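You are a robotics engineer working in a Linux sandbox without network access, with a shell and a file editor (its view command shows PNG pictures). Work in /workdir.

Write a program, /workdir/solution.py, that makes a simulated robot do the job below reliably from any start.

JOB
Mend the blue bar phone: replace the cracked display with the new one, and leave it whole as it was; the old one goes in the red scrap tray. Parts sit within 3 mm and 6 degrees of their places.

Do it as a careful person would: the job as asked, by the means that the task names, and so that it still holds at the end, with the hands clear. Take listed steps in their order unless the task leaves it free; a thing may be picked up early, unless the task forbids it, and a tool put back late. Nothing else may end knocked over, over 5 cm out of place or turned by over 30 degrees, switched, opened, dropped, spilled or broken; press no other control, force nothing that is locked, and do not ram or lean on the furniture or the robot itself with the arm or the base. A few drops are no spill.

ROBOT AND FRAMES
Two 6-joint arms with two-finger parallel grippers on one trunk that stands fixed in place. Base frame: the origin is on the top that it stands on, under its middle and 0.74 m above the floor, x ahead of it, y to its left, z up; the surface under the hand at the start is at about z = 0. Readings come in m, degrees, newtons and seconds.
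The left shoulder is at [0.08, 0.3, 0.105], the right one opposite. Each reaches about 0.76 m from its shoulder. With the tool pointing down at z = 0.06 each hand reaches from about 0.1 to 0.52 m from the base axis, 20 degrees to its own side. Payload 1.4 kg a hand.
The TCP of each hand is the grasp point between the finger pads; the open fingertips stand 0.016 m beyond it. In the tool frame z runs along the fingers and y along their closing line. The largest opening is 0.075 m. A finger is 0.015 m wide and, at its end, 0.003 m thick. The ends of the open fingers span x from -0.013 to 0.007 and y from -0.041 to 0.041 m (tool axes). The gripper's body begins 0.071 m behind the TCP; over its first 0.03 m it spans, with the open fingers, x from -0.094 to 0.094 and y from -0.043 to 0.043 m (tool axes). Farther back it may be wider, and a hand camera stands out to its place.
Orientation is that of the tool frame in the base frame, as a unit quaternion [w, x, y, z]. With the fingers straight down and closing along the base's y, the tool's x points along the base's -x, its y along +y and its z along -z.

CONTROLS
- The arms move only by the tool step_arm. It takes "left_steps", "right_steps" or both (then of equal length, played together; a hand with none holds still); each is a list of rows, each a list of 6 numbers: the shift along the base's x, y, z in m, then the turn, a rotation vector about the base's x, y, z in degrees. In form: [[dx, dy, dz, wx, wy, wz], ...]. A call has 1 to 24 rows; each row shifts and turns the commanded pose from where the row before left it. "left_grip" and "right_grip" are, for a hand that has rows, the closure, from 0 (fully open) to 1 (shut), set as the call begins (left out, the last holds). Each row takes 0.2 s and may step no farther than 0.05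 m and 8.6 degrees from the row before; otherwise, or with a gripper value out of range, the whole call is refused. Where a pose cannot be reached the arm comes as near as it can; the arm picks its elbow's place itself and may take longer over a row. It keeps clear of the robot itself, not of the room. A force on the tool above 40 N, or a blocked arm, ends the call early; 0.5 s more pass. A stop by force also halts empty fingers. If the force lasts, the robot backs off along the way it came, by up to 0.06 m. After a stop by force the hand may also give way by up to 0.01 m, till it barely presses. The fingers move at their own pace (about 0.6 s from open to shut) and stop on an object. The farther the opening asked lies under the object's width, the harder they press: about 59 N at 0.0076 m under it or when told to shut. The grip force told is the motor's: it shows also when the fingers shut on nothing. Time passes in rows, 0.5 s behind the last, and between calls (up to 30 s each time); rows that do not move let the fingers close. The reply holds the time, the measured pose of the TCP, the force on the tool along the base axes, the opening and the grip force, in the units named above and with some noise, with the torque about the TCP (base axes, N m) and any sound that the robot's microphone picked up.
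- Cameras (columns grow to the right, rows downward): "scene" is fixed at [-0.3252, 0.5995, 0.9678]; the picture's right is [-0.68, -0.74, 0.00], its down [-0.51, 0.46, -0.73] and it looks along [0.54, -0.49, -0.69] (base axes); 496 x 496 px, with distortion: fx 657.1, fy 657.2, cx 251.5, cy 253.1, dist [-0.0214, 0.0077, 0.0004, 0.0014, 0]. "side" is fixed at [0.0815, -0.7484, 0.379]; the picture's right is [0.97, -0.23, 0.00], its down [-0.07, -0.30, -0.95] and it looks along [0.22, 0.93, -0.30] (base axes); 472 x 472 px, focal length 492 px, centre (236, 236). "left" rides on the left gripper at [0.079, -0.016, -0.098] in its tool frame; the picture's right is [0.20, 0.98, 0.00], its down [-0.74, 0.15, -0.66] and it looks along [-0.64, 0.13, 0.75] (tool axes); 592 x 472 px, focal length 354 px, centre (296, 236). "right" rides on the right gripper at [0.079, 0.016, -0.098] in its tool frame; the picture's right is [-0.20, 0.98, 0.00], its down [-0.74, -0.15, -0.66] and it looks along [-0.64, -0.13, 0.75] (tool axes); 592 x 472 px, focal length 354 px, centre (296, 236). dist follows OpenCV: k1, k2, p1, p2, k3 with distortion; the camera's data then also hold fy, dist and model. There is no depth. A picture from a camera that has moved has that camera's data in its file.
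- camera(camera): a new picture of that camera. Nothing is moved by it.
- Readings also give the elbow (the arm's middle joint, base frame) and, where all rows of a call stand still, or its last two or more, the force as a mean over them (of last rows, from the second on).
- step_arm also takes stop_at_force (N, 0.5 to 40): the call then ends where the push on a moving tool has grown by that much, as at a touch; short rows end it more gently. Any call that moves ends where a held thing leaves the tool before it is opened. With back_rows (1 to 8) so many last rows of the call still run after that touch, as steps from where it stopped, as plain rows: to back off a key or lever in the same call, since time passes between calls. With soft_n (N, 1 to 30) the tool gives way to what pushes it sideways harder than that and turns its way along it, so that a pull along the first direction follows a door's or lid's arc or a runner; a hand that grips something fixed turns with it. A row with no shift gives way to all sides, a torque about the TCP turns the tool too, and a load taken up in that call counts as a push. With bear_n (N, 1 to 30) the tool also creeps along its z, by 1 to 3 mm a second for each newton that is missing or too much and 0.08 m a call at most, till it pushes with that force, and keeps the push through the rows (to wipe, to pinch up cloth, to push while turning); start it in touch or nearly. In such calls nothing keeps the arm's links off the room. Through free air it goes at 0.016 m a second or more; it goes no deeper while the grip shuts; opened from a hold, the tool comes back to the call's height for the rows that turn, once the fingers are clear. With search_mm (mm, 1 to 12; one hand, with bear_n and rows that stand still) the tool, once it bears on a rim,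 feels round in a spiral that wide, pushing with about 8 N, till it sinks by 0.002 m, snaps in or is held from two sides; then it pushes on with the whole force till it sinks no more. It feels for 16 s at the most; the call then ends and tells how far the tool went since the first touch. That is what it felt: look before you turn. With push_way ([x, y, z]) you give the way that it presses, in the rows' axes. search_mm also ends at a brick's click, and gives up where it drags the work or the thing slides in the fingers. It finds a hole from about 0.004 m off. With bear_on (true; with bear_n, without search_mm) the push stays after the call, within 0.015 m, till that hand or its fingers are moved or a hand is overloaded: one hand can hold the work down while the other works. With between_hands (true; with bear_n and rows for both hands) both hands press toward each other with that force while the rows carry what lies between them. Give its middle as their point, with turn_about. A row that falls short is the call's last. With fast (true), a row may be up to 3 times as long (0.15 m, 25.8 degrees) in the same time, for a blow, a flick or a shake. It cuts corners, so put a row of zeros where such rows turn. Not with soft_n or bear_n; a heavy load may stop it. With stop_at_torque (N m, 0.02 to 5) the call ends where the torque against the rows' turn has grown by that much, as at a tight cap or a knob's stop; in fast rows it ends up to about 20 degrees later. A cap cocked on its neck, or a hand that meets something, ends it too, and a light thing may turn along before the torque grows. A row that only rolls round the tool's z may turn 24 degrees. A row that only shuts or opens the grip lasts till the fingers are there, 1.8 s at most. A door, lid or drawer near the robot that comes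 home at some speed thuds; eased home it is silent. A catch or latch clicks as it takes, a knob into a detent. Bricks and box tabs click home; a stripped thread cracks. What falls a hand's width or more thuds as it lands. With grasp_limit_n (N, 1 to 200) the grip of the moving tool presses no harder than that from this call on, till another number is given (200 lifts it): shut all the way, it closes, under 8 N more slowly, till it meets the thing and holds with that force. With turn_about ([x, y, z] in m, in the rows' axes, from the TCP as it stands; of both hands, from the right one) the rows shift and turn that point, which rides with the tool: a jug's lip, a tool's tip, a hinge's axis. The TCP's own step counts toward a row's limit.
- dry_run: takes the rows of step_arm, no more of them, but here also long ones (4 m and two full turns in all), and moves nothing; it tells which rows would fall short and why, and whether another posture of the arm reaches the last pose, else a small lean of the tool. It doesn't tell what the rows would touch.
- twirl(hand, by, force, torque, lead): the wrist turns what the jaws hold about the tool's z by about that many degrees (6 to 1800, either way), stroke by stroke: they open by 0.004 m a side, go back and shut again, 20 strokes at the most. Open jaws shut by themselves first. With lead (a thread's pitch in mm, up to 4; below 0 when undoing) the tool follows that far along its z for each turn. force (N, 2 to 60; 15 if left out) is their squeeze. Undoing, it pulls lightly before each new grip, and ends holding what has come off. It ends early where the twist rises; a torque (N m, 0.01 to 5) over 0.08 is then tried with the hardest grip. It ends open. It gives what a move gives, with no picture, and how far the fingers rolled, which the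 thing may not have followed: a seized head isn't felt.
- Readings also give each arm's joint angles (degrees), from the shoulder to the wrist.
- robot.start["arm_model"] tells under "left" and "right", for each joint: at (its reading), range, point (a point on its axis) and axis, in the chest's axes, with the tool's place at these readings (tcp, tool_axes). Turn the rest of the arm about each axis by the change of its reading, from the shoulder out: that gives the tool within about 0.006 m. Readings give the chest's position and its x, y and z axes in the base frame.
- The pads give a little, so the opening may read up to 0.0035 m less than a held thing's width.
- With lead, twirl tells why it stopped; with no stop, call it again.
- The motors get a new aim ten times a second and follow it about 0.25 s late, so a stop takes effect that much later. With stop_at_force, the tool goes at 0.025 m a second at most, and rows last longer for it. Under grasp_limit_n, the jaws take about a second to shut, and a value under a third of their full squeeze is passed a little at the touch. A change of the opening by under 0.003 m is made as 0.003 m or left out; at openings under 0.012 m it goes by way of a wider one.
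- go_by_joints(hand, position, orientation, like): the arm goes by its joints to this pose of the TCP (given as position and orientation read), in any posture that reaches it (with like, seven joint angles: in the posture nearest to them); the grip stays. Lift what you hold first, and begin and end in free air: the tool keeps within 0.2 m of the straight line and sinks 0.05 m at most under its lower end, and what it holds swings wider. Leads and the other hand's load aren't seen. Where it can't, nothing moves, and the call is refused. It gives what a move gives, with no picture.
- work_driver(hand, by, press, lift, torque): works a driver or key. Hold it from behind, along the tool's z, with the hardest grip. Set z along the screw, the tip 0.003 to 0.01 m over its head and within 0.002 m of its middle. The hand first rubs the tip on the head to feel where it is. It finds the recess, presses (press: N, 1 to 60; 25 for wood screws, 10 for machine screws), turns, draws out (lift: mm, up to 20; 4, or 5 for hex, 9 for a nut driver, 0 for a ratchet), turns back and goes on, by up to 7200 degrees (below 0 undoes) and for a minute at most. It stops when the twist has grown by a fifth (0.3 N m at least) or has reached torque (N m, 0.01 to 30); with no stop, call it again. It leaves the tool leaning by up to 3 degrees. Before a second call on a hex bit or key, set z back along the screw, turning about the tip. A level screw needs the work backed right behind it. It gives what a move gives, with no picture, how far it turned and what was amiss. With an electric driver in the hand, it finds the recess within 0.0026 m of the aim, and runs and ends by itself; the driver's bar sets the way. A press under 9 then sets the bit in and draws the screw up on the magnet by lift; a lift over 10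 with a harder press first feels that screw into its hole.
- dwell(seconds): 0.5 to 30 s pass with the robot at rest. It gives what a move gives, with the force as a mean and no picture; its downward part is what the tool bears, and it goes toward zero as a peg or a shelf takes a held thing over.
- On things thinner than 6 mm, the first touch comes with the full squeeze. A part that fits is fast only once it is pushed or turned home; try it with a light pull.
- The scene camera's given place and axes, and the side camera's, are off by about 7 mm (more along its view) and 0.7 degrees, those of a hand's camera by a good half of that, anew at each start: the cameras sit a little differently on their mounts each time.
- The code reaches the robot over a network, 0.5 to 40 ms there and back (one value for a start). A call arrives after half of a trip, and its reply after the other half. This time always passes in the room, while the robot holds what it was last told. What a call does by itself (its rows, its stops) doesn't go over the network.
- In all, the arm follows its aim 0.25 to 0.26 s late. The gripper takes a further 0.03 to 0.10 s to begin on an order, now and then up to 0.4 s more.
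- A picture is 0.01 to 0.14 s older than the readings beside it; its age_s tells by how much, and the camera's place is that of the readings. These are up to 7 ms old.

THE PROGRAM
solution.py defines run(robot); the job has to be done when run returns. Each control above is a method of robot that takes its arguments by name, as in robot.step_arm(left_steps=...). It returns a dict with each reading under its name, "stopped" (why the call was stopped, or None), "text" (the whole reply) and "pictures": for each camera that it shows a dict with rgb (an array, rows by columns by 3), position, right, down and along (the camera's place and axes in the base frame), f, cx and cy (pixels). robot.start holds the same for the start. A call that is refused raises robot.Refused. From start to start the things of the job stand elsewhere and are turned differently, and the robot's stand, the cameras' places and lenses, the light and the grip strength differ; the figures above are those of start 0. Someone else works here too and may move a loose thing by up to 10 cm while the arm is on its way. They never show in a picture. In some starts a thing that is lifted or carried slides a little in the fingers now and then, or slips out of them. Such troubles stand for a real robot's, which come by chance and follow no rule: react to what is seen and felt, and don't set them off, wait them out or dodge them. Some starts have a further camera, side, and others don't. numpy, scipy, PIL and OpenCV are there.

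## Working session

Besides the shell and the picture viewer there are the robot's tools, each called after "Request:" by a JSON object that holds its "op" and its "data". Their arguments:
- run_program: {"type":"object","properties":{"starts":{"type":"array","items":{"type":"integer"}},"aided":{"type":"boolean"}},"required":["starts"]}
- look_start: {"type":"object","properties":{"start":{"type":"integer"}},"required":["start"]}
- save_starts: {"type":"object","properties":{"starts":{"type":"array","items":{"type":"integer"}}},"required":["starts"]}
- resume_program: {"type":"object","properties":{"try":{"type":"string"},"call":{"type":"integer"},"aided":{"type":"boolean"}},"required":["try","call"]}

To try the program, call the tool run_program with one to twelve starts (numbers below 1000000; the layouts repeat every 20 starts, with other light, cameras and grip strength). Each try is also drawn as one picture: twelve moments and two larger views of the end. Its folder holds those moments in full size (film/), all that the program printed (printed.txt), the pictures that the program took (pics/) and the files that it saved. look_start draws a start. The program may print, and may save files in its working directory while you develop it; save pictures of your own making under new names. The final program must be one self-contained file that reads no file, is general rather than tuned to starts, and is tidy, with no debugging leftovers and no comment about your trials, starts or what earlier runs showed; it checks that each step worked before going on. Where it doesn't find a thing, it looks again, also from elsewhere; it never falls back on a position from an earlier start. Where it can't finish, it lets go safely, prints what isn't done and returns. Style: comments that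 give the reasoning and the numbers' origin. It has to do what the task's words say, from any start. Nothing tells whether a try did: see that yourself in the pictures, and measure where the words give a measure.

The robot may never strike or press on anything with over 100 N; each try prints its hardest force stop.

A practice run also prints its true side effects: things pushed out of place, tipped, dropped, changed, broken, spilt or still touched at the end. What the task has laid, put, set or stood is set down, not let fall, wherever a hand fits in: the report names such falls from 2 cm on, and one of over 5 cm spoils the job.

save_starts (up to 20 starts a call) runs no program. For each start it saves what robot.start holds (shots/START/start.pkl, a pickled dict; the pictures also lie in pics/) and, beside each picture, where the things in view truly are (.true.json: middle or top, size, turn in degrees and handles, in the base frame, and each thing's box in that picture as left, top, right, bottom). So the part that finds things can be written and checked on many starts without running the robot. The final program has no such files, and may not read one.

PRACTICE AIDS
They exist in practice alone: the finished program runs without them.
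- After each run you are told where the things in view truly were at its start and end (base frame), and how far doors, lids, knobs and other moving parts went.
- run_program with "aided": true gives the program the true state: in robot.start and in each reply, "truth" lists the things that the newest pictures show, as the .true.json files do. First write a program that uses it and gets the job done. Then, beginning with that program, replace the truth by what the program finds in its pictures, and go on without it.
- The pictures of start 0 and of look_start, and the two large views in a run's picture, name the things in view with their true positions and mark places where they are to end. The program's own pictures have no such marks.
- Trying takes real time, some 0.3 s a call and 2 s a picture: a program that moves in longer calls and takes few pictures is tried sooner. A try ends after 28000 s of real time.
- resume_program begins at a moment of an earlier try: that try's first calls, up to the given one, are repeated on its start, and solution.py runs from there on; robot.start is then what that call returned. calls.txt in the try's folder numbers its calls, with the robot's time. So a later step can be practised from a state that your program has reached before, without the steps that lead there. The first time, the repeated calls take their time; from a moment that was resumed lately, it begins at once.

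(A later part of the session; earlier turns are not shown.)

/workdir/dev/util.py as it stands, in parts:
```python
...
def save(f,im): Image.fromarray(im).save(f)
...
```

View /tmp/m.png

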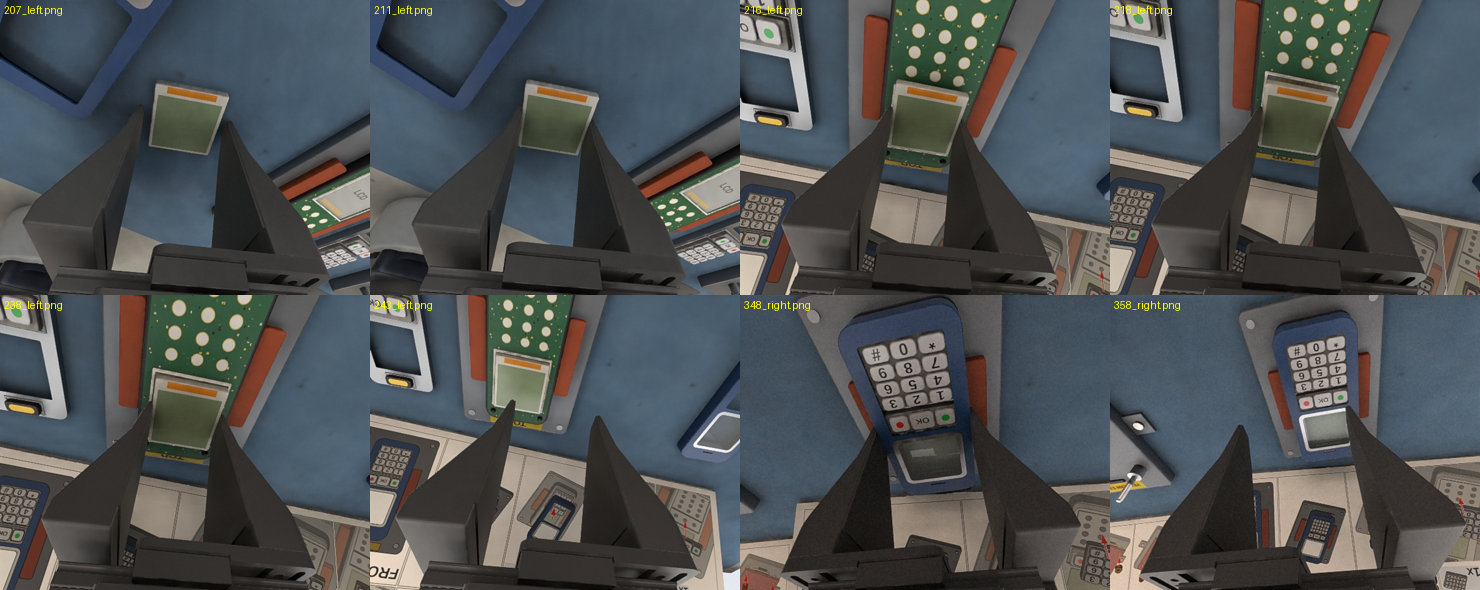

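View /workdir/runs/052_start219/film.png

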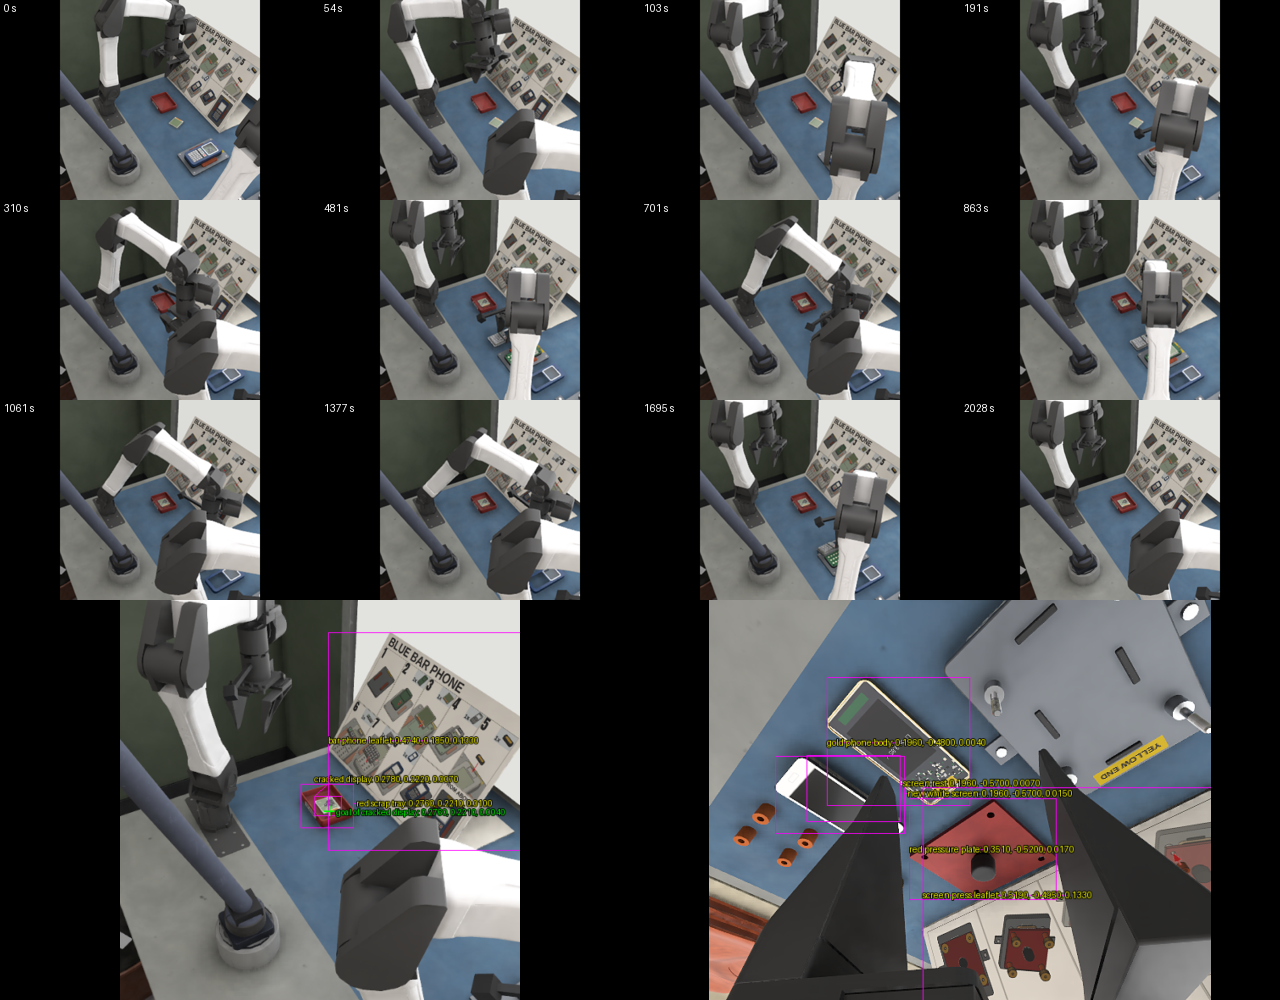

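```bash
cd /workdir/runs; python3 -c "
from PIL import Image, ImageDraw
import glob,os
a=[f for f in sorted(glob.glob('052_start558/pics/*_right.png')) if int(os.path.basename(f).split('_')[0])<196][-2:]
b=sorted(glob.glob('052_start219/pics/*_right.png')+glob.glob('052_start219/pics/*_left.png'),key=lambda f:int(os.path.basename(f).split('_')[0]))
f=a+[b[i] for i in (-22,-16,-12,-9,-6,-1)]
im=Image.new('RGB',(370*4,295*2))
for i,k in enumerate(f):
    a=Image.open(k).resize((370,295)); ImageDraw.Draw(a).text((4,4),k,fill='yellow'); im.paste(a,(370*(i%4),295*(i//4)))
im.save('/tmp/m.png')"; cmp /workdir/solution.py /workdir/runs/052_start219/solution.py && echo same
```

```text
same
```

View /tmp/m.png

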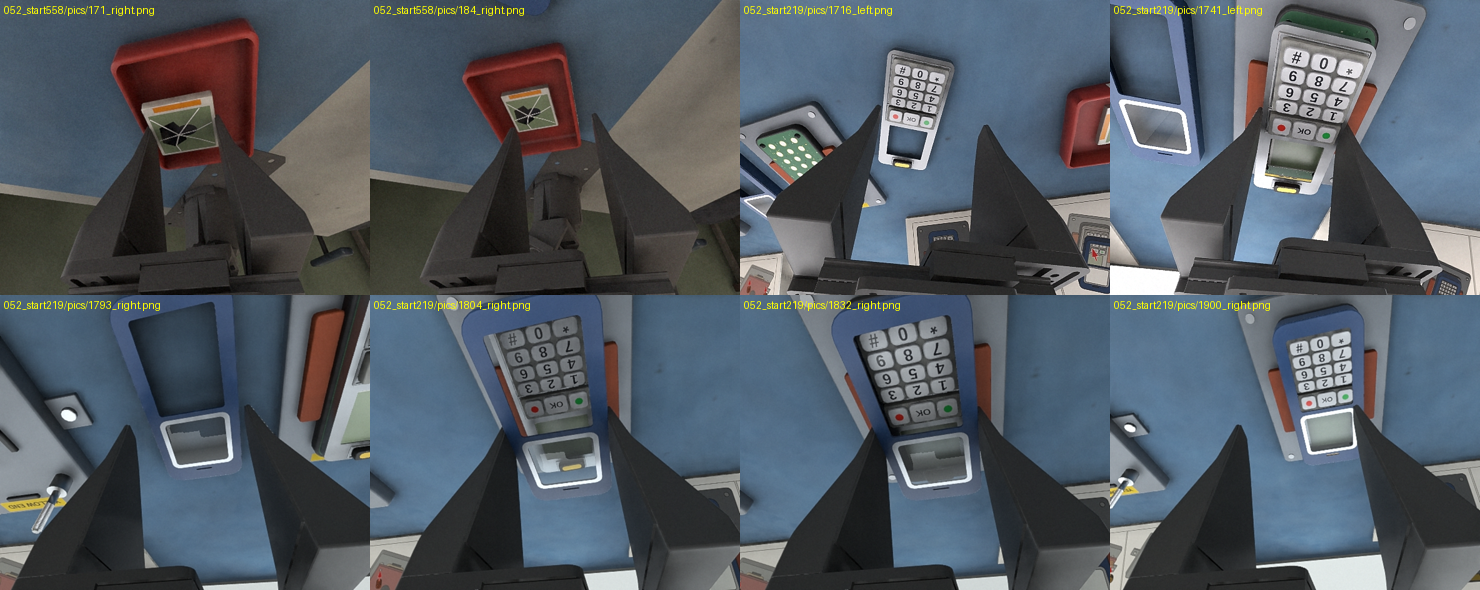

